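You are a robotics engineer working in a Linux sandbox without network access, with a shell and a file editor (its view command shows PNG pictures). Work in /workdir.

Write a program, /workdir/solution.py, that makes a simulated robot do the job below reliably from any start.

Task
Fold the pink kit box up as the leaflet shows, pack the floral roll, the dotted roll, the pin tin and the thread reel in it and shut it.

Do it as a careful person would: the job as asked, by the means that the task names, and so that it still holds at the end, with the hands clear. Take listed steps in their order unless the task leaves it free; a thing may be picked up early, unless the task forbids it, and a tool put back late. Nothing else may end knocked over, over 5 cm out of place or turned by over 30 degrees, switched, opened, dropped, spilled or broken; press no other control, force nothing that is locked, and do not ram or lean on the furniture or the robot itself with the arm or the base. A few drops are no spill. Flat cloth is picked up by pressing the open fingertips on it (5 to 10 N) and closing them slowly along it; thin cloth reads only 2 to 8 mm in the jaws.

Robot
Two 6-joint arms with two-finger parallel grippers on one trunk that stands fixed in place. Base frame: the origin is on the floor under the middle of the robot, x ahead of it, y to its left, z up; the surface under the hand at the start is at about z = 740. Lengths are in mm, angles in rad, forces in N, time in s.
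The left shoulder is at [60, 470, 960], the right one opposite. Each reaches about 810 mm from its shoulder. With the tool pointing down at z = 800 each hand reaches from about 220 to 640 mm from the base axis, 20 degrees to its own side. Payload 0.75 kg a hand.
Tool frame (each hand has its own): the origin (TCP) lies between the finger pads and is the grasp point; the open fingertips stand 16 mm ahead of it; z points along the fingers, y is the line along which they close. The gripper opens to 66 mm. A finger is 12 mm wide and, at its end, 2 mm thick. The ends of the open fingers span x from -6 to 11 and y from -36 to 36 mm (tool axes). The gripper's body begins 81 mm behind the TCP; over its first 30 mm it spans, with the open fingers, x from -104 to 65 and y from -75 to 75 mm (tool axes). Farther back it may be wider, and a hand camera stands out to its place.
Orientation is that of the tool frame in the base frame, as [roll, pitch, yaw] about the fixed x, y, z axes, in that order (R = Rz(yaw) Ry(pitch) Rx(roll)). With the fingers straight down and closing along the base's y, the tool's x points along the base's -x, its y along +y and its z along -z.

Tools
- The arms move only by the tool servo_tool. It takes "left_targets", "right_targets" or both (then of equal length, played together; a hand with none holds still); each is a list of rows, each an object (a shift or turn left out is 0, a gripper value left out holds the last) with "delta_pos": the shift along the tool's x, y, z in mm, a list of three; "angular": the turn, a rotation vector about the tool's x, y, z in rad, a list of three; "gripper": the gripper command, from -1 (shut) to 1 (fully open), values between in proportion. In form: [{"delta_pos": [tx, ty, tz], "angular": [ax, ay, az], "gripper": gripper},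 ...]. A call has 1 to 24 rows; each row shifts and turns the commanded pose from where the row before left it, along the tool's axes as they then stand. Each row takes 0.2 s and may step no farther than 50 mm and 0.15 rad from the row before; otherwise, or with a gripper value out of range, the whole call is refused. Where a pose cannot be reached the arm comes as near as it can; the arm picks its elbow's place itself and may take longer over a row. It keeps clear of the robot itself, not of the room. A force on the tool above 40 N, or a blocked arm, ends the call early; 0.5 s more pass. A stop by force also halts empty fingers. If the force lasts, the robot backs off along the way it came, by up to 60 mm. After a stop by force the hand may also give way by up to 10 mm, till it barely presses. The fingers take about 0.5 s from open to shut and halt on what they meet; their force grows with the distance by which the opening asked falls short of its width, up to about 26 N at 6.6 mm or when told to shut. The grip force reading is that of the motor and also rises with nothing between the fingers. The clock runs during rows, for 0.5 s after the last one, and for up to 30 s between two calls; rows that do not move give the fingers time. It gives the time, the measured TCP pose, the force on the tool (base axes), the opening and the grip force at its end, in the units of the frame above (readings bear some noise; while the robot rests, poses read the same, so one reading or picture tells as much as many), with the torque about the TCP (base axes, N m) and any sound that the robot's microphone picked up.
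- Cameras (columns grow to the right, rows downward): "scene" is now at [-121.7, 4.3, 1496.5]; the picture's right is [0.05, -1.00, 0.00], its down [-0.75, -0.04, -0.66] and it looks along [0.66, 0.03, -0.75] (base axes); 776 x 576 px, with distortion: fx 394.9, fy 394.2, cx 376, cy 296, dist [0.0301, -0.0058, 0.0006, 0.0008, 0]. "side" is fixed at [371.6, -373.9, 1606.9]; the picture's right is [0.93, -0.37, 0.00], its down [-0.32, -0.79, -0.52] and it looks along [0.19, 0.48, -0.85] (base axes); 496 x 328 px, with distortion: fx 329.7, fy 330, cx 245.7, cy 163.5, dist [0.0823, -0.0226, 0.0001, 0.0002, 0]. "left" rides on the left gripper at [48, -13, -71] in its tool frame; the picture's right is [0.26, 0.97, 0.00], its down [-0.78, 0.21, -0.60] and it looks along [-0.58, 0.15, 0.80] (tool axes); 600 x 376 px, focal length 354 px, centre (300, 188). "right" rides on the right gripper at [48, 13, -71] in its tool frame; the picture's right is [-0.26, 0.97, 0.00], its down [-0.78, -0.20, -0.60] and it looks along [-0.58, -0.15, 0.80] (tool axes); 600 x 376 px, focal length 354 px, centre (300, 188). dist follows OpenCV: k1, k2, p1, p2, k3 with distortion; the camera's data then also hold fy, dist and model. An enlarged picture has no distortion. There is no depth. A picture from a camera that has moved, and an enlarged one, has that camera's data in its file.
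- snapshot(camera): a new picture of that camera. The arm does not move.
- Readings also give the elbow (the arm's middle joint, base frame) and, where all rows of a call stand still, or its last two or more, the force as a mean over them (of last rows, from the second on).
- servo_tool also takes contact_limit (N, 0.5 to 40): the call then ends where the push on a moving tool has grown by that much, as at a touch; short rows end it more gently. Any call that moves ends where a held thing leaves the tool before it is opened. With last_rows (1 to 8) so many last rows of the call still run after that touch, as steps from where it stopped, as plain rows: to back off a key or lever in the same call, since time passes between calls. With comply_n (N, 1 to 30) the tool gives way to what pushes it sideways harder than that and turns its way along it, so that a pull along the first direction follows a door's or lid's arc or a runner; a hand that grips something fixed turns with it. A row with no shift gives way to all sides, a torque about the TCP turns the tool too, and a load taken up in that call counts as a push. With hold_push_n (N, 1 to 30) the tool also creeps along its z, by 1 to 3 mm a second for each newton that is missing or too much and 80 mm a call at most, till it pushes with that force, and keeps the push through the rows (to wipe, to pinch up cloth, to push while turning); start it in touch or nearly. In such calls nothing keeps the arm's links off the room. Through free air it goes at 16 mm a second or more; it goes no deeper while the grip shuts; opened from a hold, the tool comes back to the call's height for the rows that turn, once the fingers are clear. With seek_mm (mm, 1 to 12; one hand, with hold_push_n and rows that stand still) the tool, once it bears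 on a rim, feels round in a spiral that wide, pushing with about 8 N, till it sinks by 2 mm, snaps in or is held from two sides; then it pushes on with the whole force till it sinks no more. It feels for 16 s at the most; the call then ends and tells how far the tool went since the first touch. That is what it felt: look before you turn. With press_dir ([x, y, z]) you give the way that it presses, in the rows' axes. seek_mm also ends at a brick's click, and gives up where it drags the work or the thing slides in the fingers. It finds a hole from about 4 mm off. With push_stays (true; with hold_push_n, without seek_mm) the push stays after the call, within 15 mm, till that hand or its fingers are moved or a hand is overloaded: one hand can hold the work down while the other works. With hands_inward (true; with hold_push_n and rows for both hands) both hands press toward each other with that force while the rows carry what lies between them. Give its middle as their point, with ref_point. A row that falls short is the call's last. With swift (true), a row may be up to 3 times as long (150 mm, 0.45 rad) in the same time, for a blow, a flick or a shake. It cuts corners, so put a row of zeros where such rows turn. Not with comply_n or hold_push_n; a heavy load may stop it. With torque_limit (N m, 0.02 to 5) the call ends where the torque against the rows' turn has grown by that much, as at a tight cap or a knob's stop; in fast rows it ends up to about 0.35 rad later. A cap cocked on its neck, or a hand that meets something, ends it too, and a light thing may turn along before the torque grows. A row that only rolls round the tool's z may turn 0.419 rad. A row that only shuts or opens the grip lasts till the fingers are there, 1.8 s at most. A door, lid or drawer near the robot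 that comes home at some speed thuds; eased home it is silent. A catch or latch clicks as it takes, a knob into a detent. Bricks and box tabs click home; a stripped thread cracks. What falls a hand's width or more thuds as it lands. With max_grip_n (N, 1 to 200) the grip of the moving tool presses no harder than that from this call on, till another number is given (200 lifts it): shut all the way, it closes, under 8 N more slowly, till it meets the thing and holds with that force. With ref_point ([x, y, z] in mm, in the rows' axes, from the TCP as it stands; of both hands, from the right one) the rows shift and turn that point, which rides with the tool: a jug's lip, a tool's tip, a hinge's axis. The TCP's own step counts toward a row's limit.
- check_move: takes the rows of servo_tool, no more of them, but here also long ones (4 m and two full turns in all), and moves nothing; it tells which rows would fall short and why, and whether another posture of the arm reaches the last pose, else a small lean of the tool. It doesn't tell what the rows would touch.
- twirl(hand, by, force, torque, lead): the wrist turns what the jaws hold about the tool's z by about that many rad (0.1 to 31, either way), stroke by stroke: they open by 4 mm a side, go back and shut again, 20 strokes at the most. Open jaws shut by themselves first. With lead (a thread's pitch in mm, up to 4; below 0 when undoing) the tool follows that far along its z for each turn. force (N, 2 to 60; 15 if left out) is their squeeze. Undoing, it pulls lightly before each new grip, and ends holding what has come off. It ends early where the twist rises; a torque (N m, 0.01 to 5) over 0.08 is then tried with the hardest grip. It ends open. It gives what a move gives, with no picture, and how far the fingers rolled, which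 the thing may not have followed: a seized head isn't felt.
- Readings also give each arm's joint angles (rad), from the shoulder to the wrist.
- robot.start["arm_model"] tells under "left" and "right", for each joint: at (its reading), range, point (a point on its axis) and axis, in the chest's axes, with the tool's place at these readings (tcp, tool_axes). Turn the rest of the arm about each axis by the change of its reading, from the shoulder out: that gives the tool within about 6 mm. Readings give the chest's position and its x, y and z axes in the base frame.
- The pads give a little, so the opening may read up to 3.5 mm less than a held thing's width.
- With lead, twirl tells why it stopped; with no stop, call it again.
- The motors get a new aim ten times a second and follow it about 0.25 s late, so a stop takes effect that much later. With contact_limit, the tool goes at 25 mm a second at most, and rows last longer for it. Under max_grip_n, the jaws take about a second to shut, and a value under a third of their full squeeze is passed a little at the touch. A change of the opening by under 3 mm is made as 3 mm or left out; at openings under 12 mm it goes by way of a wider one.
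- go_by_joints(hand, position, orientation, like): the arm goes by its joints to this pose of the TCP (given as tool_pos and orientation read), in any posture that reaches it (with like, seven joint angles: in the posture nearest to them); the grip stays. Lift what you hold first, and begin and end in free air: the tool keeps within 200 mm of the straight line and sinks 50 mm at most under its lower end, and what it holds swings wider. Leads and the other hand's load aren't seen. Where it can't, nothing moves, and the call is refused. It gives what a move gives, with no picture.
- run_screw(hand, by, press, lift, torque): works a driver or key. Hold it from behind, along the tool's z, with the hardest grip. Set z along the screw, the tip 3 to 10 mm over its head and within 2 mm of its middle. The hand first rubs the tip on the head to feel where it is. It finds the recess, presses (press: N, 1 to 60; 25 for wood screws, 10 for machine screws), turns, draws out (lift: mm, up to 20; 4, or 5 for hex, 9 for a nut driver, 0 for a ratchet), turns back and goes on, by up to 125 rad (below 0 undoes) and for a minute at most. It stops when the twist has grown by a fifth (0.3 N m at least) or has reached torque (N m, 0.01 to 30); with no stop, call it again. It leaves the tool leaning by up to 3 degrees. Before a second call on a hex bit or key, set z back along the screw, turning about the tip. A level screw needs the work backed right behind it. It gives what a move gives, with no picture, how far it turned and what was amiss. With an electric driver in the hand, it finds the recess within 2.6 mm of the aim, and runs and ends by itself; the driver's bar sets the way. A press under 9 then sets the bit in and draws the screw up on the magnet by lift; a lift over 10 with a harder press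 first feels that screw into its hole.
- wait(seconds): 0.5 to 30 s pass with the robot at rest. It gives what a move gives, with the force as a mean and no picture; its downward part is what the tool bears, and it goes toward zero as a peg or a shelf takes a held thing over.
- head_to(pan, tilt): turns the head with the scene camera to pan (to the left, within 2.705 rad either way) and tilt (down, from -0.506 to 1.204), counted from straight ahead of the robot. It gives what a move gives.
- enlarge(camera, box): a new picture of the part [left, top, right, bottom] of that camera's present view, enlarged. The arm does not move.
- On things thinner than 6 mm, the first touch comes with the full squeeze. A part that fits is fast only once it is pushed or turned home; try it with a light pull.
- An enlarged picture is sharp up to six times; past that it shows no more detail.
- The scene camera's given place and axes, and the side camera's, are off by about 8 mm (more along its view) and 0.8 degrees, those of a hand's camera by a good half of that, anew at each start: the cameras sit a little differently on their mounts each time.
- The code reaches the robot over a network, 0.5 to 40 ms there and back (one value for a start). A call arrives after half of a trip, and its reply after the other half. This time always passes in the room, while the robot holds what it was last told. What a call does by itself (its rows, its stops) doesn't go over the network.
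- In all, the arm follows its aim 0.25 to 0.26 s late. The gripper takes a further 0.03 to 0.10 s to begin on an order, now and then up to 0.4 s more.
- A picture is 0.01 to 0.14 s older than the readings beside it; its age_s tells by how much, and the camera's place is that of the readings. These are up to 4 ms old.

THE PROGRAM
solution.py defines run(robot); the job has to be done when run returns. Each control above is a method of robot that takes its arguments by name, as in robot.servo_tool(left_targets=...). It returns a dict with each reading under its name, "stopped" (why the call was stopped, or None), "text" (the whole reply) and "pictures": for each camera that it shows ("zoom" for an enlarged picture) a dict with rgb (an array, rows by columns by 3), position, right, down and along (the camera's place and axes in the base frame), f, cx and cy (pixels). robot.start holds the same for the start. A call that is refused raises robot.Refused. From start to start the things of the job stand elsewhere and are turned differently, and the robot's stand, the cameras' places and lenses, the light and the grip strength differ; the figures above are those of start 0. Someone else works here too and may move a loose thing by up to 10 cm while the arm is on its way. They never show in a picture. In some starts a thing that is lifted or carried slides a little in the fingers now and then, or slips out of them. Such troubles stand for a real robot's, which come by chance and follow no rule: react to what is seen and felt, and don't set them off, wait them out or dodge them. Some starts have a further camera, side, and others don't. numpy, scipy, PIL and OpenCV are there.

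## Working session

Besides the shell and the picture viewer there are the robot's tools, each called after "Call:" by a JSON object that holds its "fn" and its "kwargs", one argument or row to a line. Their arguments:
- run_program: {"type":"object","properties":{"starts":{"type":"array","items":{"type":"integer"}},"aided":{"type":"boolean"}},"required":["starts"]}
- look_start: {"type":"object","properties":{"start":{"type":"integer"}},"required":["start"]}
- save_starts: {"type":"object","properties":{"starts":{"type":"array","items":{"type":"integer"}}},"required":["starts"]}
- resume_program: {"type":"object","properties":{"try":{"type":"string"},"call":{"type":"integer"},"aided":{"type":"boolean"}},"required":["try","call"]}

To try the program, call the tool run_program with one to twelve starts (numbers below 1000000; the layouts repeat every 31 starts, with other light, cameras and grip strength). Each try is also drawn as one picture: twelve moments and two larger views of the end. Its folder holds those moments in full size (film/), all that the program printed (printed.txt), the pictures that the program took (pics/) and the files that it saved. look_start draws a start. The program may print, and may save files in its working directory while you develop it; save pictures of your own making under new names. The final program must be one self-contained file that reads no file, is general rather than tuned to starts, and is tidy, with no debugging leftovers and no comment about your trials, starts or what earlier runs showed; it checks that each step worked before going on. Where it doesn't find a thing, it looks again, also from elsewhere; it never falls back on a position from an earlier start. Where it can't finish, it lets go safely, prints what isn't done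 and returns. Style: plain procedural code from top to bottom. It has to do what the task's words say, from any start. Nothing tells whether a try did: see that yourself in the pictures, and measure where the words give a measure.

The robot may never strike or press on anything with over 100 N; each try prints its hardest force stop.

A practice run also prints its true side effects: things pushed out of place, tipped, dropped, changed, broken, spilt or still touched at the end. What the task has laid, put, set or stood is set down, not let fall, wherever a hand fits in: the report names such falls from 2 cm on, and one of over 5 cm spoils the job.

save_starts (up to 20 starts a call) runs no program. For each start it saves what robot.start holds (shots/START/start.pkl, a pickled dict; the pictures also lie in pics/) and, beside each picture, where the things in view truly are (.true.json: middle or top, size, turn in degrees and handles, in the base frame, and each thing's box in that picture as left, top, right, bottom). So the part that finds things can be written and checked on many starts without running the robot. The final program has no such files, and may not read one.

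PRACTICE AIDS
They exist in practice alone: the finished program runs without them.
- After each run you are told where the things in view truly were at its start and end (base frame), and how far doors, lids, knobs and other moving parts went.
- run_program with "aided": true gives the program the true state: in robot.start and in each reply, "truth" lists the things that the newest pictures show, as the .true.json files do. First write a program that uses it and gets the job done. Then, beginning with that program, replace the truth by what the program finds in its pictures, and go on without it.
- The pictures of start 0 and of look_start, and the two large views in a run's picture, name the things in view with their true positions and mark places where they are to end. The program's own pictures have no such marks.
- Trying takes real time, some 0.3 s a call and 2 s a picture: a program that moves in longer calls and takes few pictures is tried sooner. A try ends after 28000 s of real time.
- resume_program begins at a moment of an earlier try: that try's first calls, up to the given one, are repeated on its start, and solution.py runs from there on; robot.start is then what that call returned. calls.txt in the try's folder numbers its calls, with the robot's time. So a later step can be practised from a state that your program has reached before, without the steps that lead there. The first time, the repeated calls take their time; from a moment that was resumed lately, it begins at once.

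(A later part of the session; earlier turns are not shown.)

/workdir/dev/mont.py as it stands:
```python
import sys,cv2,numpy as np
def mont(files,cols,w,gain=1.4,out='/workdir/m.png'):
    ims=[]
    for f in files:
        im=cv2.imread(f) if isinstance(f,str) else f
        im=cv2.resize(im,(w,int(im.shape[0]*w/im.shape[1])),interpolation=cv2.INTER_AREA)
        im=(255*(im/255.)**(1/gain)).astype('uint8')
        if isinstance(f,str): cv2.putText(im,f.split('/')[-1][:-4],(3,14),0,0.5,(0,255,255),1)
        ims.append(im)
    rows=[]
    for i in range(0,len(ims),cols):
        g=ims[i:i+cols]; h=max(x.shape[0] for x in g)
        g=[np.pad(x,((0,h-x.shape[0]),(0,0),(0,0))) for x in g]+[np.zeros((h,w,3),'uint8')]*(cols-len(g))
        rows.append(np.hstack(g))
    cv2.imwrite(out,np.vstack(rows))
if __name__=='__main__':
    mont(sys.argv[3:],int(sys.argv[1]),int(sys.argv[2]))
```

```bash
cd /workdir; cat dev/vis1.py; cat dev/cal.py; cat dev/e7.py; cat dev/build.py
```

```text
HALF=[(0,301.5),(81,301.5),(92,266),(98.7,266),(98.7,258.5),(135,245),(135,169),(120,144.5),(105,131),(98.7,130),(98.7,122.5),(102.3,122.5),(102.3,75),(105.7,75),(105.7,126),(135.7,126),(145.6,106.5),(145.6,74.6),(147.2,74.6),(147.2,-74.6),(145.6,-74.6),(145.6,-112.5),(135.7,-132.5),(105.7,-132.5),(105.7,-75),(103,-75),(103,-123),(99.5,-123),(97,-172.3),(75,-172.3),(73,-175),(40,-175),(38,-172.3),(0,-172.3)]
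OUT=np.array(HALF[1:-1]+[(-u,v) for u,v in HALF[1:-1][::-1]],float)
SLOTS=[np.array([(s*38,-67.5),(s*75,-67.5),(s*75,-72),(s*38,-72)],float)[::-s] for s in (1,-1)]
def sdf():
    S=2; im=np.zeros((800*S,600*S),'uint8')
    f=lambda P:np.round((P+[300,330])*S*16).astype('i4')
    cv2.fillPoly(im,[f(OUT)],1,shift=4)
    for s in SLOTS: cv2.fillPoly(im,[f(s)],0,shift=4)
    return (ndi.distance_transform_edt(1-im)-ndi.distance_transform_edt(im))/S
SDF=sdf()
def sd(P): return ndi.map_coordinates(SDF,[(P[:,1]+330)*2,(P[:,0]+300)*2],order=1,mode='nearest')
def classes(rgb):
    f=cv2.GaussianBlur(rgb.astype('f4'),(0,0),1.0)+1
    rg=np.log(f[...,0]/f[...,1]); bg=np.log(f[...,2]/f[...,1]); br=f[...,1]
    pink=(rg>0.28)&(bg>-0.35)&(f[...,0]>70)
    table=(rg<0.14)&(br>55)
    return pink,table
def camR(c): return np.stack([c['right'],c['down'],c['along']],1)
def orth(R):
    u,_,v=np.linalg.svd(R); return u@v
def rays(c,px): return np.c_[(px[:,0]-c['cx'])/c['f'],(px[:,1]-c['cy'])/c.get('fy',c['f']),np.ones(len(px))]
def coarse(c,p,R):
    # p,R camera pose in box frame (z=0 top face)
    pink,table=classes(c['rgb'])
    n,lab,st,_=cv2.connectedComponentsWithStats(pink.astype('uint8'))
    pink=np.isin(lab,[i for i in range(1,n) if st[i,4]>max(5000,0.3*st[1:,4].max())])
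    edge=pink&~ndi.binary_erosion(pink,border_value=1)&ndi.binary_dilation(table,iterations=4)
    y,x=np.nonzero(edge); px=np.c_[x,y][::2]+0.0
    if len(px)<60: return None
    d=rays(c,px)
    def res(x):
        Rr=Rot.from_rotvec(x[3:]).as_matrix()@R; pp=p+x[:3]
        D=d@Rr.T; P=pp[:2]-D[:,:2]*(pp[2]/D[:,2:]); return sd(P)
    x=np.zeros(6); W=np.diag(1/np.array([12,12,12,.06,.06,.06])**2)
    for sc in [20]*4+[10]*4+[5]*4+[2]*6:
        r=res(x); J=np.stack([(res(x+np.eye(6)[i]*e)-res(x-np.eye(6)[i]*e))/(2*e) for i,e in enumerate([.5]*3+[.002]*3)],1)
        w=1/(1+(r/sc)**2)/sc**2*0.1
        x-=np.linalg.solve(J.T@(J*w[:,None])+W,J.T@(w*r)+W@x)
    return p+x[:3],Rot.from_rotvec(x[3:]).as_matrix()@R,np.mean(abs(res(x))<2)
def samples(step=3):
    P=[];N=[];I=[];k=0
    for poly in [OUT]+SLOTS:
        for a,b in zip(poly,np.roll(poly,-1,0)):
            L=np.linalg.norm(b-a); t=(b-a)/L; k+=1
            if L<6: continue
            for s in np.linspace(2,L-2,max(1,int(L/step))):
                P.append(a+t*s);N.append([-t[1],t[0]]);I.append(k-1)
    P=np.array(P);N=np.array(N)
    N*=np.sign(sd(P+N)-sd(P-N))[:,None]
    return np.c_[P,0*P[:,0]],np.c_[N,0*P[:,0]],np.array(I)
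SP,SN,SI=samples()
def proj(c,p,R,X):
    Y=(X-p)@R; return np.c_[Y[:,0]/Y[:,2]*c['f']+c['cx'],Y[:,1]/Y[:,2]*c.get('fy',c['f'])+c['cy']]
def measure(c,p,R,rng=4):
    f=c['rgb'].astype('f4'); red=cv2.GaussianBlur(f[...,0]-f[...,1],(0,0),0.8); g=cv2.GaussianBlur(f[...,1],(0,0),0.8)
    pink,table=classes(c['rgb']); dark=ndi.binary_opening(~pink&~table&(g<55),iterations=3); dark=ndi.binary_dilation(dark,iterations=4)
    u=proj(c,p,R,SP); T=np.c_[-SN[:,1],SN[:,0],0*SN[:,0]]; t=proj(c,p,R,SP+T)-u; n=np.c_[-t[:,1],t[:,0]]; n/=np.linalg.norm(n,axis=1)[:,None]
    n*=np.sign(np.sum(n*(proj(c,p,R,SP+SN)-u),1))[:,None]
    H,W=g.shape; ok=(u[:,0]>6)&(u[:,0]<W-7)&(u[:,1]>6)&(u[:,1]<H-7)&((SP-p)@R[:,2]>20)
    idx=np.nonzero(ok)[0]; idx=idx[~dark[u[idx,1].astype(int),u[idx,0].astype(int)]]
    s=np.arange(-rng-1,rng+1.1,.5); Q=u[idx,None]+n[idx,None]*s[None,:,None]
    v=ndi.map_coordinates(red,[Q[...,1],Q[...,0]],order=1,mode='nearest'); dv=v[:,:-2]-v[:,2:]
    k=np.clip(np.argmax(dv,1),1,dv.shape[1]-2); a=np.arange(len(k)); m=dv[a,k]
    off=s[k+1]+0.5*np.clip(0.5*(dv[a,k-1]-dv[a,k+1])/(dv[a,k-1]-2*m+dv[a,k+1]-1e-6),-1,1)
    good=(m>4)&(abs(off)<rng-.6)
    idx=idx[good]; return idx,u[idx]+n[idx]*off[good,None],n[idx]
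def fine(c,p,R):
    for it in range(3):
        idx,q,n=measure(c,p,R,5 if it==0 else 3)
        if len(idx)<20: return None
        for k in range(3):
            def res(x): return np.sum((proj(c,p+x[:3],Rot.from_rotvec(x[3:]).as_matrix()@R,SP[idx])-q)*n,1)
            r=res(np.zeros(6)); J=np.stack([(res(np.eye(6)[i]*e)-r)/e for i,e in enumerate([.01]*3+[1e-5]*3)],1)
            w=1/(1+(r/.7)**2); Hs=J.T@(J*w[:,None])+np.diag([1e-2]*3+[300]*3)
            x=-np.linalg.solve(Hs,J.T@(w*r)); p=p+x[:3]; R=Rot.from_rotvec(x[3:]).as_matrix()@R
    return p,R,np.sqrt(np.diag(np.linalg.inv(Hs))),(idx,q,n),r
def draw(c,p,R):
    im=c['rgb'][...,::-1].copy()
    for u in proj(c,p,R,SP[(SP-p)@R[:,2]>20]):
        if abs(u).max()<3000: cv2.circle(im,tuple(np.round(u*16).astype(int)),12,(0,255,0),-1,shift=4)
    return im
TOP=743.
def cam_true(h,r,c,off,mount):
    p,R=reading(h,r); q=joints(h,r); p1,R1=fk(h,q+off)
    return p1+R1@(R.T@(c['position']-p)+mount[:3]),R1@rotv(mount[3:])@R.T@orth(camR(c))
def in_box(p,R,box):
    B=rz(box[2]); return B.T@(p-[box[0],box[1],TOP]),B.T@R
def view_fit(c,p,R):
    o=coarse(c,p,R)
    if o is None or o[2]<0.8: return None
    f=fine(c,o[0],o[1])
    if f is None: return None
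    p,R,sg,(idx,q,n),r=f
    def res(x): return np.sum((proj(c,p+x[:3],rotv(x[3:])@R,SP[idx])-q)*n,1)
    r=res(np.zeros(6)); J=np.stack([(res(np.eye(6)[i]*e)-r)/e for i,e in enumerate([.01]*3+[1e-5]*3)],1)
    w=1/(1+(r/.7)**2); C=np.linalg.inv(J.T@(J*w[:,None])+np.eye(6)*1e-6)+np.diag([.3**2]*3+[.001**2]*3)
    return p,R,np.linalg.cholesky(np.linalg.inv(C)).T
def solve_cal():
    def unpack(x): return {'left':(x[0:6],x[6:12]),'right':(x[12:18],x[18:24])},x[24:27]
    sig=np.r_[([.02]*6+[4]*3+[.008]*3)*2,50,50,.2]; x0=np.r_[np.zeros(24),S.box]
    def res(y):
        x=x0+y*sig; a,box=unpack(x); out=[y]
        for h,r,c,(p,R,L) in S.views:
            p1,R1=in_box(*cam_true(h,r,c,*a[h]),box); out.append(L@np.r_[p1-p,logv(R1@R.T)])
        return np.concatenate(out)
    s=least_squares(res,np.zeros(27),loss='soft_l1',f_scale=2); a,S.box=unpack(x0+s.x*sig)
    for h in HANDS: S.off[h],S.mount[h]=a[h]
    return np.linalg.norm(s.fun[27:].reshape(-1,6),axis=1)
def reach_ok(h,p,R,seed):
    q=ik(h,p,R,seed); return np.linalg.norm(p-HAND*R[:,2]-shoulder(h))<590 and (q>LIMITS[:,0]+.1).all() and (q<LIMITS[:,1]-.1).all() and abs(q[4])>.25
def calibrate(h,n=7):
    rng=np.random.default_rng(3); s=1 if h=='left' else -1
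    for yaw in np.linspace(-80,80,n)*s+(0 if h=='left' else 30):
        for k in range(2000):
            R=down(yaw+rng.uniform(-15,15),rng.uniform(0,45),rng.uniform(0,360))
            tgt=np.r_[S.box[:2],TOP]+rz(S.box[2])@[rng.uniform(-60,60),rng.uniform(-80,150),0]
            al=R@np.array([-0.45,0.15*s,0.88]); p=tgt-al*rng.uniform(230,300+k/10)-R@np.array([48,-13*s,-71])
            if p[2]>850 and 290<p[0]<480 and p[1]*s>-120 and al[2]<-.6 and reach_ok(h,p,R,S.aim[h]): break
        else: continue
        go(h,p,R,still=3); r=S.r; c=call('snapshot',camera=h)['pictures'][h]
        f=view_fit(c,*in_box(*cam_true(h,r,c,S.off[h],S.mount[h]),S.box))
        if f: S.views.append((h,{k:v for k,v in r.items() if k!='pictures'},{k:v for k,v in c.items() if k!='rgb'},f))
def checkpoint(name):
    d={k:v for k,v in vars(S).items() if k not in('robot','r')}
    pickle.dump(d,open(f'ck_{name}.pkl','wb')); print('checkpoint',name,'call',S.n)
def restore(robot):
    import base64,zlib
    vars(S).update(pickle.loads(zlib.decompress(base64.b64decode(BLOB)))); S.robot=robot; S.r=robot.start
def W(u,v,z=0): return np.r_[S.box[:2],740.]+rz(S.box[2])@[u,v,z]
def zoom(X,half=60):
    c=S.scene; Y=(X-c['position'])@camR(c); u=Y[0]/Y[2]*c['f']+c['cx']; v=Y[1]/Y[2]*c['f']+c['cy']; a=half/Y[2]*c['f']
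    return call('enlarge',camera='scene',box=[int(max(0,u-a*1.35)),int(max(0,v-a)),int(u+a*1.35),int(v+a)])
def truth(r):
    T={t['name'].replace('pink kit box ',''):t for t in r.get('truth') or []}
    b=T.get('pink kit box'); return (f"box {b['centre']} {b['yaw']} t{b['tilt']} " if b else '')+' '.join(f"{k.replace('left ','L').replace('right ','R')}={t['now']:.0f}" for k,t in T.items() if abs(t.get('now',0))>0.6)
def B(X): return rz(S.box[2]).T@(X-np.r_[S.box[:2],740.])
def D(u,v,z): return rz(S.box[2])@[u,v,z]
def tipto(h,tip,R,X,F=(0,0,0),step=6,pic=None,grip=None,quiet=False):
    go(h,W(*X)-R@tip,R,step=step,still=1,force=wrench(R,tip,D(*F)),grip=grip); p,R1=pose(h); s=''
    f=rz(S.box[2]).T@S.r[h+'_force']
    if pic: s=truth(zoom(W(*pic),90))
    if not quiet: print(h[0],np.array(X),np.array(F),'->',B(p+R1@tip),f,s)
    return B(p+R1@tip)
def run(robot):
    restore(robot); yaw=deg(S.box[2]); resync(); h='left'; P=(-120,0,20)
    def show(tag,pic=True):
        p,R=pose(h); w=S.r[h+'_opening']/2
        print(tag,B(p+R@[3.2,-w,16]),B(p+R@[3.2,w,16]),'w',2*w,S.r[h+'_gripper_force'],rz(S.box[2]).T@S.r[h+'_force'],truth(zoom(W(*P),70)) if pic else '')
    def put(a,w,u,F,n=1,grip=None,z=3,**k):
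        R=down(yaw+90,a,yaw+180); tip=np.array([3.2,-w/2,16])
        play({h:[(*x,wrench(R,tip,D(0,0,-F))) for x in line(aimed(h),(W(u,0,z)-R@tip,R),30 if z>5 else 4,.04 if z<5 else .11)]},{} if grip is None else {h:grip},still=n,**k)
    put(-2,62,-88,0,grip=62/33-1,z=30); put(-2,62,-88,0,z=8); trim(h); show('hover',False)
    put(-2,62,-88,0,z=2.5); show('touch',False); put(-2,62,-88,15,z=2.5); show('press')
    put(-2,58,-88,15,z=2.5,grip=-1,max_grip_n=10,n=5); show('squeeze')
    for a in (3,8,15,25,35,45):
        al=rad(a)+np.arcsin(13.5*np.sin(rad(a))/46); w=np.hypot(13.5+46*np.cos(al),46*np.sin(al))-1
        put(a,w,-88,15,z=2.5); show(a)
    put(45,w+6,-88,15,z=2.5,grip=1,n=3); show('open')
    put(45,66,-80,0,z=30); show('off')
import sys,base64,zlib,pickle
files=[a for a in sys.argv[1:] if a.endswith('.py')]; ck=[a for a in sys.argv[1:] if a.endswith('.pkl')]
src=''.join(open(f).read() for f in files)
if ck: src+='BLOB=%r\n'%base64.b64encode(zlib.compress(open(ck[0],'rb').read()))
open('/workdir/solution.py','w').write(src)
```

View /workdir/start0/pics/000_scene.png

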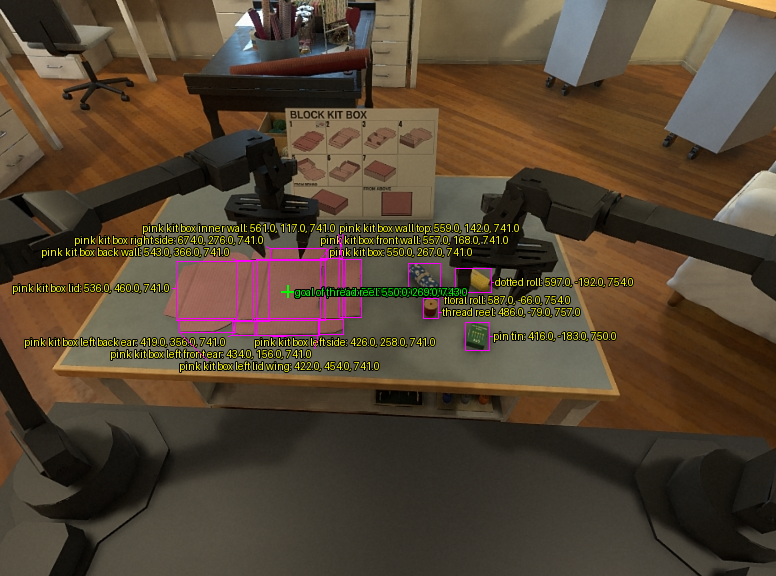

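```bash
cd /workdir; ls pics start0/pics shots/0 shots/0/pics runs/003_start0/pics runs/004_start18/pics; cat summ.py; python3 summ.py; cat shots/0/pics/*scene.true.json | head -c 6000
```

```text
pics:

runs/003_start0/pics:
000_left.json
000_left.png
000_right.json
000_right.png
000_scene.json
000_scene.png
000_side.json
000_side.png
002_scene.json
002_scene.png
003_zoom.json
003_zoom.png
004_zoom.json
004_zoom.png
005_zoom.json
005_zoom.png
006_zoom.json
006_zoom.png
007_zoom.json
007_zoom.png
008_zoom.json
008_zoom.png
009_zoom.json
009_zoom.png

runs/004_start18/pics:
000_left.json
000_left.png
000_right.json
000_right.png
000_scene.json
000_scene.png
000_side.json
000_side.png
034_zoom.json
034_zoom.png
035_left.json
035_left.png
038_zoom.json
038_zoom.png
039_left.json
039_left.png
041_zoom.json
041_zoom.png
042_left.json
042_left.png
045_zoom.json
045_zoom.png
046_left.json
046_left.png
048_zoom.json
048_zoom.png
049_left.json
049_left.png

shots/0:
pics
start.pkl

shots/0/pics:
000_left.json
000_left.png
000_left.true.json
000_right.json
000_right.png
000_right.true.json
000_scene.json
000_scene.png
000_scene.true.json
000_side.json
000_side.png
000_side.true.json

start0/pics:
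000_left.json
000_left.png
000_right.json
000_right.png
000_scene.json
000_scene.png
000_side.json
000_side.png
import json,pickle,glob,numpy as np
for s in range(31):
    th={}
    for f in glob.glob(f'shots/{s}/pics/*.true.json'):
        for t in json.load(open(f))['things']: th[t['name']]=t
    d=pickle.load(open(f'shots/{s}/start.pkl','rb'))
    b=th['pink kit box']
    print(s,'box',b['centre'],b['size'],b['yaw'],'|',' '.join(f"{n.split()[0]}:{[int(x) for x in th[n]['centre']]},{int(th[n]['yaw'])}" for n in ['floral roll','dotted roll','pin tin','thread reel'] if n in th), len(th), d['chest position'], list(d['pictures']))
    if s in (0,1,2,3): print({n:th[n]['size'] for n in th if 'size' in th[n]})
allnames=set()
for f in glob.glob('shots/*/pics/*.true.json'):
    for t in json.load(open(f))['things']: allnames.add(t['name'])
print(allnames)
0 box [550.0, 267.0, 741.0] [203.0, 153.0, 3.0] 4.0 | floral:[587, -66, 754],-55 dotted:[597, -192, 754],-45 pin:[416, -183, 750],-107 thread:[486, -79, 757],-180 16 [0.1, -0.0, 960.3] ['scene', 'right', 'left', 'side']
{'pink kit box': [203.0, 153.0, 3.0], 'floral roll': [36.0, 100.0, 28.0], 'pink kit box inside': [176.0, 116.0], 'dotted roll': [36.0, 100.0, 28.0], 'pin tin': [40.0, 58.0, 20.0], 'thread reel': [32.0, 32.0, 34.0]}
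1 box [367.0, 251.0, 741.0] [203.0, 153.0, 3.0] -10.0 | floral:[446, -67, 754],-73 dotted:[370, -201, 754],104 pin:[260, -169, 750],-126 thread:[338, -105, 757],168 16 [0.1, 0.3, 960.1] ['scene', 'right', 'left', 'side']
{'pink kit box': [203.0, 153.0, 3.0], 'floral roll': [36.0, 100.0, 28.0], 'pink kit box inside': [176.0, 116.0], 'dotted roll': [36.0, 100.0, 28.0], 'pin tin': [40.0, 58.0, 20.0], 'thread reel': [32.0, 32.0, 34.0]}
2 box [394.0, 224.0, 741.0] [203.0, 153.0, 3.0] -71.0 | floral:[510, -2, 754],-66 dotted:[464, -139, 754],97 pin:[331, -125, 750],-96 thread:[316, -40, 757],-166 16 [0.1, -0.1, 959.9] ['scene', 'right', 'left', 'side']
{'pink kit box': [203.0, 153.0, 3.0], 'floral roll': [36.0, 100.0, 28.0], 'pink kit box inside': [176.0, 116.0], 'dotted roll': [36.0, 100.0, 28.0], 'pin tin': [40.0, 58.0, 20.0], 'thread reel': [32.0, 32.0, 34.0]}
3 box [360.0, 323.0, 741.0] [203.0, 153.0, 3.0] 35.0 | floral:[445, -17, 754],-75 dotted:[451, -133, 754],59 pin:[262, -133, 750],-83 thread:[307, -38, 757],-148 16 [-0.1, -0.0, 960.1] ['scene', 'right', 'left', 'side']
{'pink kit box': [203.0, 153.0, 3.0], 'floral roll': [36.0, 100.0, 28.0], 'pink kit box inside': [176.0, 116.0], 'dotted roll': [36.0, 100.0, 28.0], 'pin tin': [40.0, 58.0, 20.0], 'thread reel': [32.0, 32.0, 34.0]}
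4 box [506.0, 218.0, 741.0] [203.0, 153.0, 3.0] 0.0 | floral:[567, -110, 754],72 dotted:[536, -186, 754],96 pin:[434, -146, 750],-99 thread:[371, -64, 757],-149 16 [0.3, 0.1, 960.1] ['scene', 'right', 'left', 'side']
5 box [313.0, 300.0, 741.0] [203.0, 153.0, 3.0] -81.0 | floral:[422, 34, 754],33 dotted:[392, -101, 754],8 pin:[288, -53, 750],-113 thread:[277, 33, 757],-157 16 [-0.1, 0.0, 960.0] ['scene', 'right', 'left', 'side']
6 box [337.0, 288.0, 741.0] [203.0, 153.0, 3.0] -66.0 | floral:[377, 52, 754],144 dotted:[492, -29, 754],-15 pin:[269, -93, 750],-95 thread:[270, 18, 757],170 16 [0.2, -0.1, 960.0] ['scene', 'right', 'left', 'side']
7 box [537.0, 308.0, 741.0] [203.0, 153.0, 3.0] -23.0 | floral:[563, 17, 754],86 dotted:[606, -72, 754],-69 pin:[454, -50, 750],-114 thread:[446, 27, 757],-173 13 [0.0, -0.2, 960.0] ['scene', 'right', 'left', 'side']
8 box [320.0, 413.0, 741.0] [203.0, 153.0, 3.0] 18.0 | floral:[435, 94, 754],66 dotted:[485, -51, 754],-147 pin:[325, -7, 750],-87 thread:[321, 75, 757],166 16 [-0.1, -0.2, 960.0] ['scene', 'right', 'left', 'side']
9 box [508.0, 176.0, 741.0] [203.0, 153.0, 3.0] 8.0 | floral:[560, -101, 754],-148 dotted:[489, -249, 754],28 pin:[390, -250, 750],-112 thread:[392, -118, 757],177 14 [-0.1, -0.2, 959.9] ['scene', 'right', 'left', 'side']
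10 box [435.0, 302.0, 741.0] [203.0, 153.0, 3.0] -14.0 | floral:[483, 47, 754],-84 dotted:[530, -42, 754],-56 pin:[329, -100, 750],-71 thread:[360, -1, 757],-174 16 [-0.0, 0.1, 959.9] ['scene', 'right', 'left', 'side']
11 box [376.0, 364.0, 741.0] [203.0, 153.0, 3.0] -57.0 | floral:[481, 45, 754],134 dotted:[496, -62, 754],-81 pin:[331, -64, 750],-93 thread:[384, 36, 757],166 16 [0.0, 0.1, 959.9] ['scene', 'right', 'left', 'side']
12 box [446.0, 244.0, 741.0] [203.0, 153.0, 3.0] 41.0 | floral:[453, -50, 754],-172 dotted:[500, -195, 754],-12 pin:[316, -161, 750],-93 thread:[369, -98, 757],-139 16 [0.0, 0.0, 960.1] ['scene', 'right', 'left', 'side']
13 box [369.0, 365.0, 741.0] [203.0, 153.0, 3.0] 26.0 | floral:[374, 53, 754],-21 dotted:[494, -83, 754],122 pin:[319, -97, 750],-84 thread:[296, 2, 757],-148 16 [0.0, -0.1, 960.0] ['scene', 'right', 'left', 'side']
14 box [453.0, 217.0, 741.0] [203.0, 153.0, 3.0] 26.0 | floral:[466, -114, 754],-122 dotted:[519, -252, 754],-66 pin:[310, -195, 750],-103 thread:[372, -101, 757],172 16 [0.0, 0.1, 959.8] ['scene', 'right', 'left', 'side']
15 box [334.0, 178.0, 741.0] [203.0, 153.0, 3.0] 23.0 | floral:[436, -90, 754],105 dotted:[411, -192, 754],-160 pin:[274, -190, 750],-102 thread:[286, -54, 757],-148 16 [-0.1, -0.1, 960.2] ['scene', 'right', 'left', 'side']
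16 box [422.0, 283.0, 741.0] [203.0, 153.0, 3.0] 45.0 | floral:[492, 46, 754],80 dotted:[443, -94, 754],2 pin:[296, -82, 750],-90 thread:[335, -6, 757],179 16 [0.2, 0.1, 960.0] ['scene', 'right', 'left', 'side']
17 box [339.0, 295.0, 741.0] [203.0, 153.0, 3.0] -19.0 | floral:[448, 28, 754],-97 dotted:[428, -77, 754],6 pin:[329, -104, 750],-64 thread:[261, -6, 757],-179 16 [0.1, -0.1, 960.0] ['scene', 'right', 'left', 'side']
18 box [384.0, 213.0, 741.0] [203.0, 153.0, 3.0] 9.0 | floral:[419, -18, 754],-70 dotted:[469, -130, 754],-56 pin:[337, -97, 750],-97 thread:[272, -6, 757],-178 16 [0.0, 0.1, 960.1] ['scene', 'right', 'left', 'side']
19 box [421.0, 248.0, 741.0] [203.0, 153.0, 3.0] 176.0 | floral:[430, -85, 754],-90 dotted:[406, -200, 754],-73 pin:[293, -168, 750],-84 thread:[273, -78, 757],157 16 [0.1, 0.0, 959.9] ['scene', 'right', 'left', 'side']
20 box [461.0, 159.0, 741.0] [203.0, 153.0, 3.0] 21.0 | floral:[464, -100, 754],104 dotted:[496, -190, 754],113 pin:[337, -172, 750],-108 thread:[351, -105, 757],171 16 [0.1, 0.0, 960.2] ['scene', 'right', 'left', 'side']
21 box [330.0, 330.0, 741.0] [203.0, 153.0, 3.0] -93.0 | floral:[461, 79, 754],151 dotted:[428, -51, 754],-93 pin:[298, 6, 750],-91 thread:[276, 87, 757],-153 16 [0.1, 0.2, 959.9] ['scene', 'right', 'left', 'side']
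22 box [385.0, 256.0, 741.0] [203.0, 153.0, 3.0] -42.0 | floral:[491, -41, 754],-83 dotted:[450, -130, 754],-140 pin:[322, -108, 750],-99 thread:[324, -22, 757],172 16 [0.2, 0.1, 959.9] ['scene', 'right', 'left', 'side']
23 box [433.0, 218.0, 741.0] [203.0, 153.0, 3.0] -5.0 | floral:[382, -68, 754],-16 dotted:[484, -190, 754],75 pin:[279, -169, 750],-100 thread:[299, -107, 757],174 14 [0.2, 0.0, 960.0] ['scene', 'right', 'left', 'side']
24 box [453.0, 213.0, 741.0] [203.0, 153.0, 3.0] 21.0 | floral:[535, -123, 754],173 dotted:[524, -224, 754],-102 pin:[334, -192, 750],-83 thread:[376, -117, 757],-141 16 [0.0, 0.1, 960.1] ['scene', 'right', 'left', 'side']
25 box [401.0, 349.0, 741.0] [203.0, 153.0, 3.0] 39.0 | floral:[451, 29, 754],105 dotted:[453, -93, 754],30 pin:[286, -88, 750],-112 thread:[269, 32, 757],-156 16 [-0.1, 0.0, 960.1] ['scene', 'right', 'left', 'side']
26 box [449.0, 350.0, 741.0] [203.0, 153.0, 3.0] -1.0 | floral:[552, 23, 754],-109 dotted:[558, -90, 754],7 pin:[441, -81, 750],-121 thread:[432, 37, 757],174 16 [0.1, 0.1, 959.8] ['scene', 'right', 'left', 'side']
27 box [315.0, 170.0, 741.0] [203.0, 153.0, 3.0] -102.0 | floral:[422, -86, 754],93 dotted:[441, -198, 754],52 pin:[305, -154, 750],-84 thread:[305, -61, 757],176 16 [0.1, 0.0, 959.9] ['scene', 'right', 'left', 'side']
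28 box [407.0, 340.0, 741.0] [203.0, 153.0, 3.0] -93.0 | floral:[470, 33, 754],46 dotted:[471, -60, 754],83 pin:[362, -104, 750],-74 thread:[320, -5, 757],-151 16 [0.1, -0.0, 960.0] ['scene', 'right', 'left', 'side']
29 box [396.0, 364.0, 741.0] [203.0, 153.0, 3.0] -167.0 | floral:[475, 19, 754],-80 dotted:[462, -72, 754],-52 pin:[312, -47, 750],-102 thread:[291, 24, 757],-159 16 [0.1, 0.0, 959.9] ['scene', 'right', 'left', 'side']
30 box [303.0, 237.0, 741.0] [203.0, 153.0, 3.0] -108.0 | floral:[481, -52, 754],36 dotted:[438, -201, 754],-54 pin:[324, -162, 750],-62 thread:[301, -93, 757],-173 16 [-0.1, 0.0, 960.0] ['scene', 'right', 'left', 'side']
{'pink kit box front wall', 'floral roll', 'pink kit box right back ear', 'pink kit box lid flap', 'pink kit box wall top', 'pink kit box', 'pink kit box left back ear', 'pink kit box left lid wing', 'pink kit box right side', 'pink kit box left side', 'dotted roll', 'pink kit box back wall', 'pink kit box inner wall', 'thread reel', 'pink kit box left front ear', 'pink kit box lid', 'pin tin', 'pink kit box right lid wing', 'pink kit box right front ear', 'pink kit box inside'}
{"time_s": 0.0, "things": [{"name": "pink kit box", "centre": [550.0, 267.0, 741.0], "size": [203.0, 153.0, 3.0], "yaw": 4.0, "tilt": 0, "foot_top_z": [740.0, 743.0], "box": [256, 259, 325, 320]}, {"name": "floral roll", "centre": [587.0, -66.0, 754.0], "size": [36.0, 100.0, 28.0], "yaw": -55.0, "tilt": 0, "foot_top_z": [740.0, 768.0], "box": [408, 263, 440, 294]}, {"name": "pink kit box inside", "top": [550.0, 269.0, 743.0], "size": [176.0, 116.0], "yaw": 4.0}, {"name": "dotted roll", "centre": [597.0, -192.0, 754.0], "size": [36.0, 100.0, 28.0], "yaw": -45.0, "tilt": 0, "foot_top_z": [740.0, 768.0], "box": [455, 268, 491, 292]}, {"name": "pin tin",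 "centre": [416.0, -183.0, 750.0], "size": [40.0, 58.0, 20.0], "yaw": -107.0, "tilt": 0, "foot_top_z": [740.0, 760.0], "box": [465, 322, 489, 350]}, {"name": "thread reel", "centre": [486.0, -79.0, 757.0], "size": [32.0, 32.0, 34.0], "yaw": -180.0, "tilt": 0, "foot_top_z": [740.0, 774.0], "box": [423, 298, 438, 318]}, {"name": "pink kit box left side", "centre": [426.0, 258.0, 741.0], "moves": "turns", "axis": [-0.07, 1.0, 0.0], "pivot": [449.0, 259.0, 741.0], "now": 0.0, "shut_open": [90.0, 0.0], "box": [254, 318, 319, 335]}, {"name": "pink kit box left front ear", "centre": [434.0, 156.0, 741.0], "handles": [[445.0, 135.0, 741.0]], "moves": "turns", "axis": [-1.0, -0.07, 0.0], "pivot": [431.0, 185.0, 741.0], "now": -0.0, "shut_open": [90.0, 0.0], "box": [318, 319, 343, 334]}, {"name": "pink kit box left back ear", "centre": [419.0, 356.0, 741.0], "handles": [[427.0, 376.0, 741.0]], "moves": "turns", "axis": [1.0, 0.07, 0.0], "pivot": [420.0, 331.0, 741.0], "now": 0.0, "shut_open": [90.0, 0.0], "box": [232, 321, 257, 335]}, {"name": "pink kit box front wall", "centre": [557.0, 168.0, 741.0], "moves": "turns", "axis": [-1.0, -0.07, 0.0], "pivot": [556.0, 190.0, 741.0], "now": -0.0, "shut_open": [90.0, 0.0], "box": [320, 258, 342, 319]}, {"name": "pink kit box wall top", "centre": [559.0, 142.0, 741.0], "moves": "turns", "axis": [-1.0, -0.07, 0.0], "pivot": [559.0, 146.0, 741.0], "now": -0.0, "shut_open": [90.0, 0.0], "box": [339, 259, 345, 317]}, {"name": "pink kit box inner wall", "centre": [561.0, 117.0, 741.0], "handles": [[562.0, 103.0, 741.0]], "moves": "turns", "axis": [-1.0, -0.07, 0.0], "pivot": [559.0, 139.0, 741.0], "now": 0.0, "shut_open": [90.0, 0.0], "box": [342, 259, 361, 317]}, {"name": "pink kit box back wall", "centre": [543.0, 366.0, 741.0], "moves": "turns",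 "axis": [1.0, 0.07, 0.0], "pivot": [544.0, 343.0, 741.0], "now": -0.0, "shut_open": [90.0, 0.0], "box": [236, 260, 269, 321]}, {"name": "pink kit box left lid wing", "centre": [422.0, 454.0, 741.0], "handles": [[409.0, 463.0, 741.0]], "moves": "turns", "axis": [-0.07, 1.0, 0.0], "pivot": [439.0, 453.0, 741.0], "now": 0.0, "shut_open": [90.0, 0.0], "box": [179, 318, 235, 332]}, {"name": "pink kit box right side", "centre": [674.0, 276.0, 741.0], "moves": "turns", "axis": [0.07, -1.0, 0.0], "pivot": [651.0, 274.0, 741.0], "now": 0.0, "shut_open": [90.0, 0.0], "box": [270, 248, 326, 260]}, {"name": "pink kit box lid", "centre": [536.0, 460.0, 741.0], "moves": "turns", "axis": [1.0, 0.07, 0.0], "pivot": [541.0, 388.0, 741.0], "now": 0.0, "shut_open": [90.0, 0.0], "box": [176, 261, 252, 320]}]}
```

```bash
cd /workdir; python3 dev/mont.py 2 776 runs/003_start0/pics/00[3-6]_zoom.png
```

```text
(no output)
```

View /workdir/m.png

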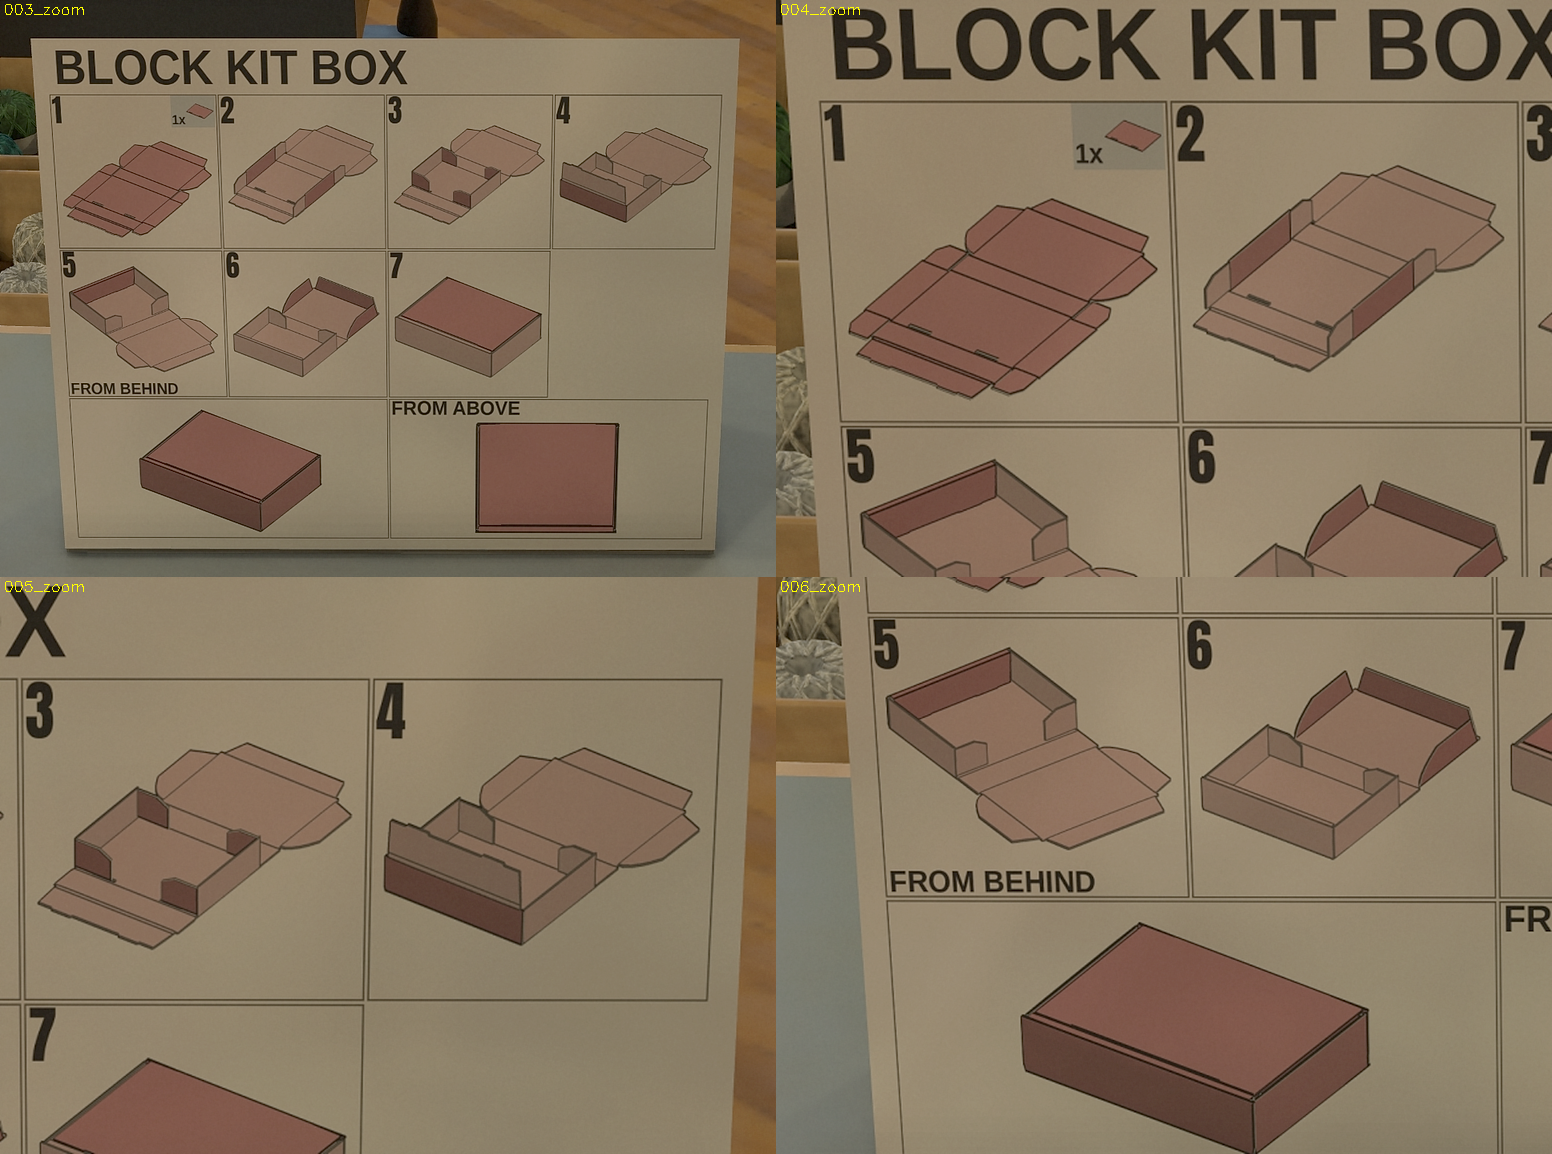

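```bash
cd /workdir; cat > dev/top.py <<'E'
import pickle,numpy as np,cv2,sys
def top(c,x0=0,x1=1000,y0=-800,y1=900,s=0.22,z=740):
    X,Y=np.meshgrid(np.arange(x1,x0,-1/s),np.arange(y1,y0,-1/s),indexing='ij')
    P=np.stack([X,Y,0*X+z],-1)-c['position']; R=np.stack([c['right'],c['down'],c['along']],1); Q=P@R
    a,b=Q[...,0]/Q[...,2],Q[...,1]/Q[...,2]; k=c.get('dist',[0]*5); r=a*a+b*b; d=1+k[0]*r+k[1]*r*r
    im=cv2.remap(c['rgb'][...,::-1],(a*d*c['f']+c['cx']).astype('f4'),(b*d*c.get('fy',c['f'])+c['cy']).astype('f4'),cv2.INTER_AREA)
    im=np.ascontiguousarray(np.clip(im*1.3,0,255).astype('uint8'))
    for x in (200,400,600,800):
        for y in range(-600,801,200): cv2.circle(im,(int((y1-y)*s),int((x1-x)*s)),2,(0,255,255) if y else (0,0,255),-1)
    return im
if __name__=='__main__':
    ims=[]
    for s in range(31):
        d=pickle.load(open(f'shots/{s}/start.pkl','rb')); im=top(d['pictures']['scene']); cv2.putText(im,str(s),(5,20),0,.7,(255,255,255),2); ims.append(im)
    ims.append(ims[0]*0)
    cv2.imwrite('m.png',np.vstack([np.hstack(ims[i:i+4]) for i in range(0,32,4)]))
E
python3 dev/top.py
```

```text
(no output)
```

View /workdir/m.png

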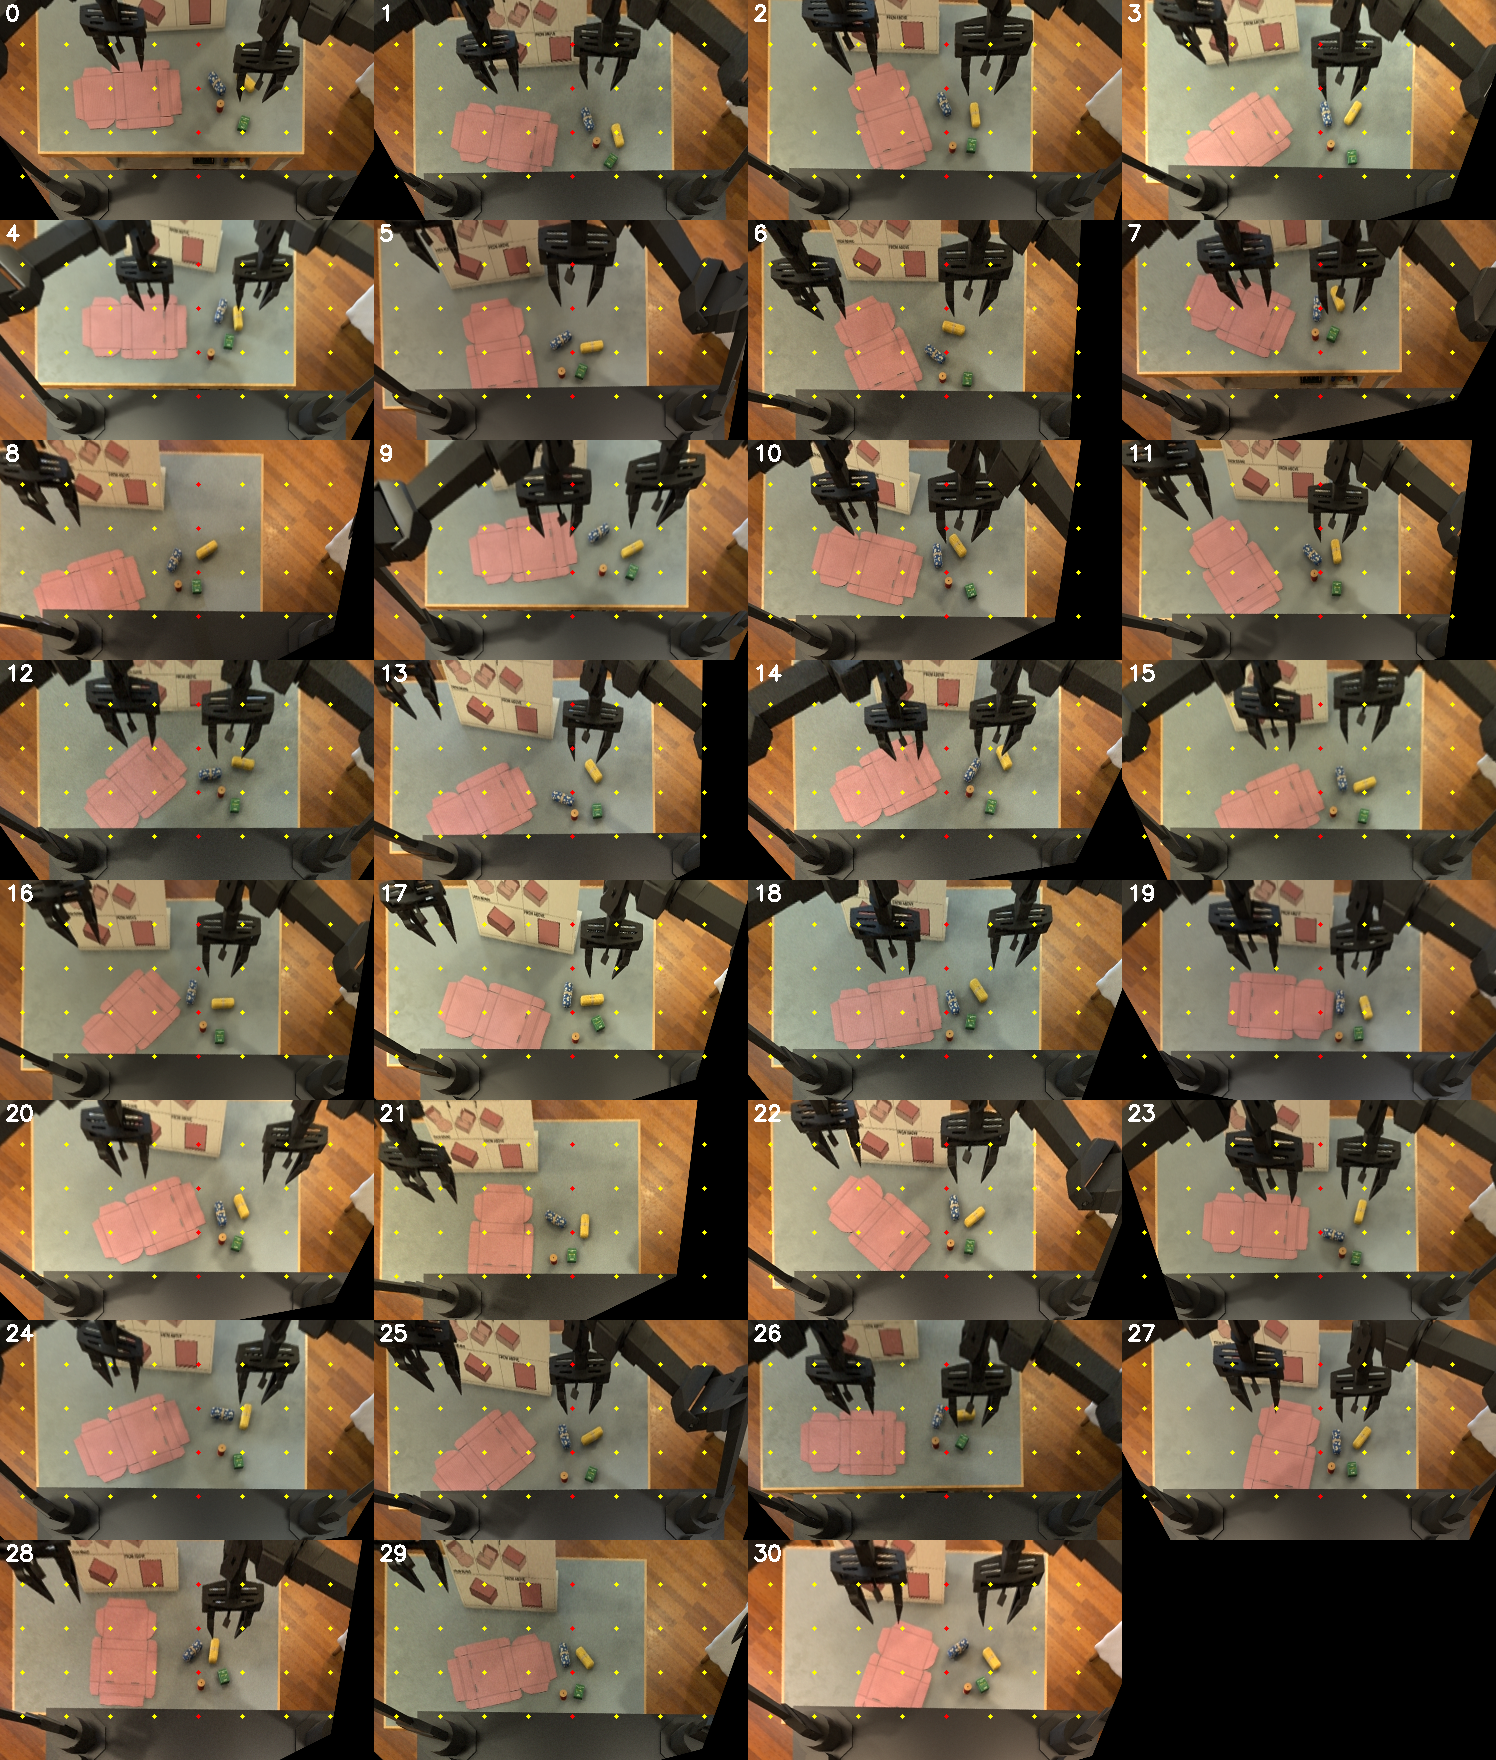

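```bash
cd /workdir; cat runs/012_start27/printed.txt; cat dev/e4.py
```

```text
hover [-88.3   0.2   7.9] [-150.4   -0.     5.9] w 62.1 0.0 [1.3 1.4 1.8] 
touch [-88.4  -0.2   2.2] [-150.5   -0.5    0.3] w 62.1 0.0 [0.4 0.3 3.1] 
press [-88.6  -0.2   2. ] [-151.1    0.3    0.2] w 62.6 1.6 [ 3.6  4.8 15.5] box [315.0, 170.0, 741.0] -102.0 t0 
squeeze [-89.5  -0.3   1.9] [-146.3    0.6    0.5] w 56.8 9.5 [-1.5 -2.  19.2] box [315.0, 171.0, 741.0] -102.0 t0 
3 [-90.   -0.4   2. ] [-146.     0.3    5.6] w 56.1 9.3 [-2.7 -3.3 19. ] box [315.0, 171.0, 741.0] -102.0 t0 Lside=5
8 [-89.9  -0.2   2.3] [-145.     0.3   10.4] w 55.7 8.3 [-2.9 -2.9 19.8] box [315.0, 171.0, 741.0] -102.0 t0 Lside=11
15 [-89.7  -0.3   2.4] [-142.8    0.1   16.4] w 55.0 8.2 [-3.9 -2.1 16.8] box [315.0, 171.0, 741.0] -102.0 t0 Lside=19
25 [-95.3  -4.3   3.2] [-114.5   -4.7   11.5] w 20.9 0.1 [ 1.4 -0.3  5. ] box [313.0, 176.0, 741.0] -102.0 t0 Lside=3
35 [-103.3  -13.3    4.2] [-104.   -13.3    4.7] w 0.9 0.1 [-3.8 -3.7  1.6] box [311.0, 180.0, 742.0] -102.0 t0 Lside=3
45 [-97.6 -15.2   4. ] [-98.1 -15.2   4.4] w 0.7 0.0 [-3.  -2.8  3.1] box [311.0, 180.0, 741.0] -102.0 t0 Lside=3
open [-88.9 -10.    3.3] [-134.1  -12.    45.9] w 62.1 0.1 [-5.7 -1.4 24. ] box [314.0, 172.0, 741.0] -102.0 t0 Lside=3
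off [-79.6  -1.9  31.6] [-125.8   -2.1   78. ] w 65.5 0.1 [-1.1  0.3 -2.4] box [315.0, 170.0, 742.0] -102.0 t0 Lside=3
def run(robot):
    begin(robot); S.mount={h:np.zeros(6) for h in HANDS}; S.views=[]
    S.scene={k:v for k,v in robot.start['pictures']['scene'].items() if k!='rgb'}
    b=[t for t in robot.start['truth'] if t['name']=='pink kit box'][0]; S.box=np.r_[b['centre'][:2],rad(b['yaw'])]
    go('right',[330,-330,950],down(0)); calibrate('left',8); go('left',[330,450,950],down(0)); calibrate('right',8)
    print(solve_cal(),S.box[:2],deg(S.box[2]))
    np.set_printoptions(precision=2)
    for h in HANDS: print(deg(S.off[h]),S.mount[h][:3],deg(S.mount[h][3:]))
    go('right',[330,-100,900],down(0)); checkpoint('cal')
```

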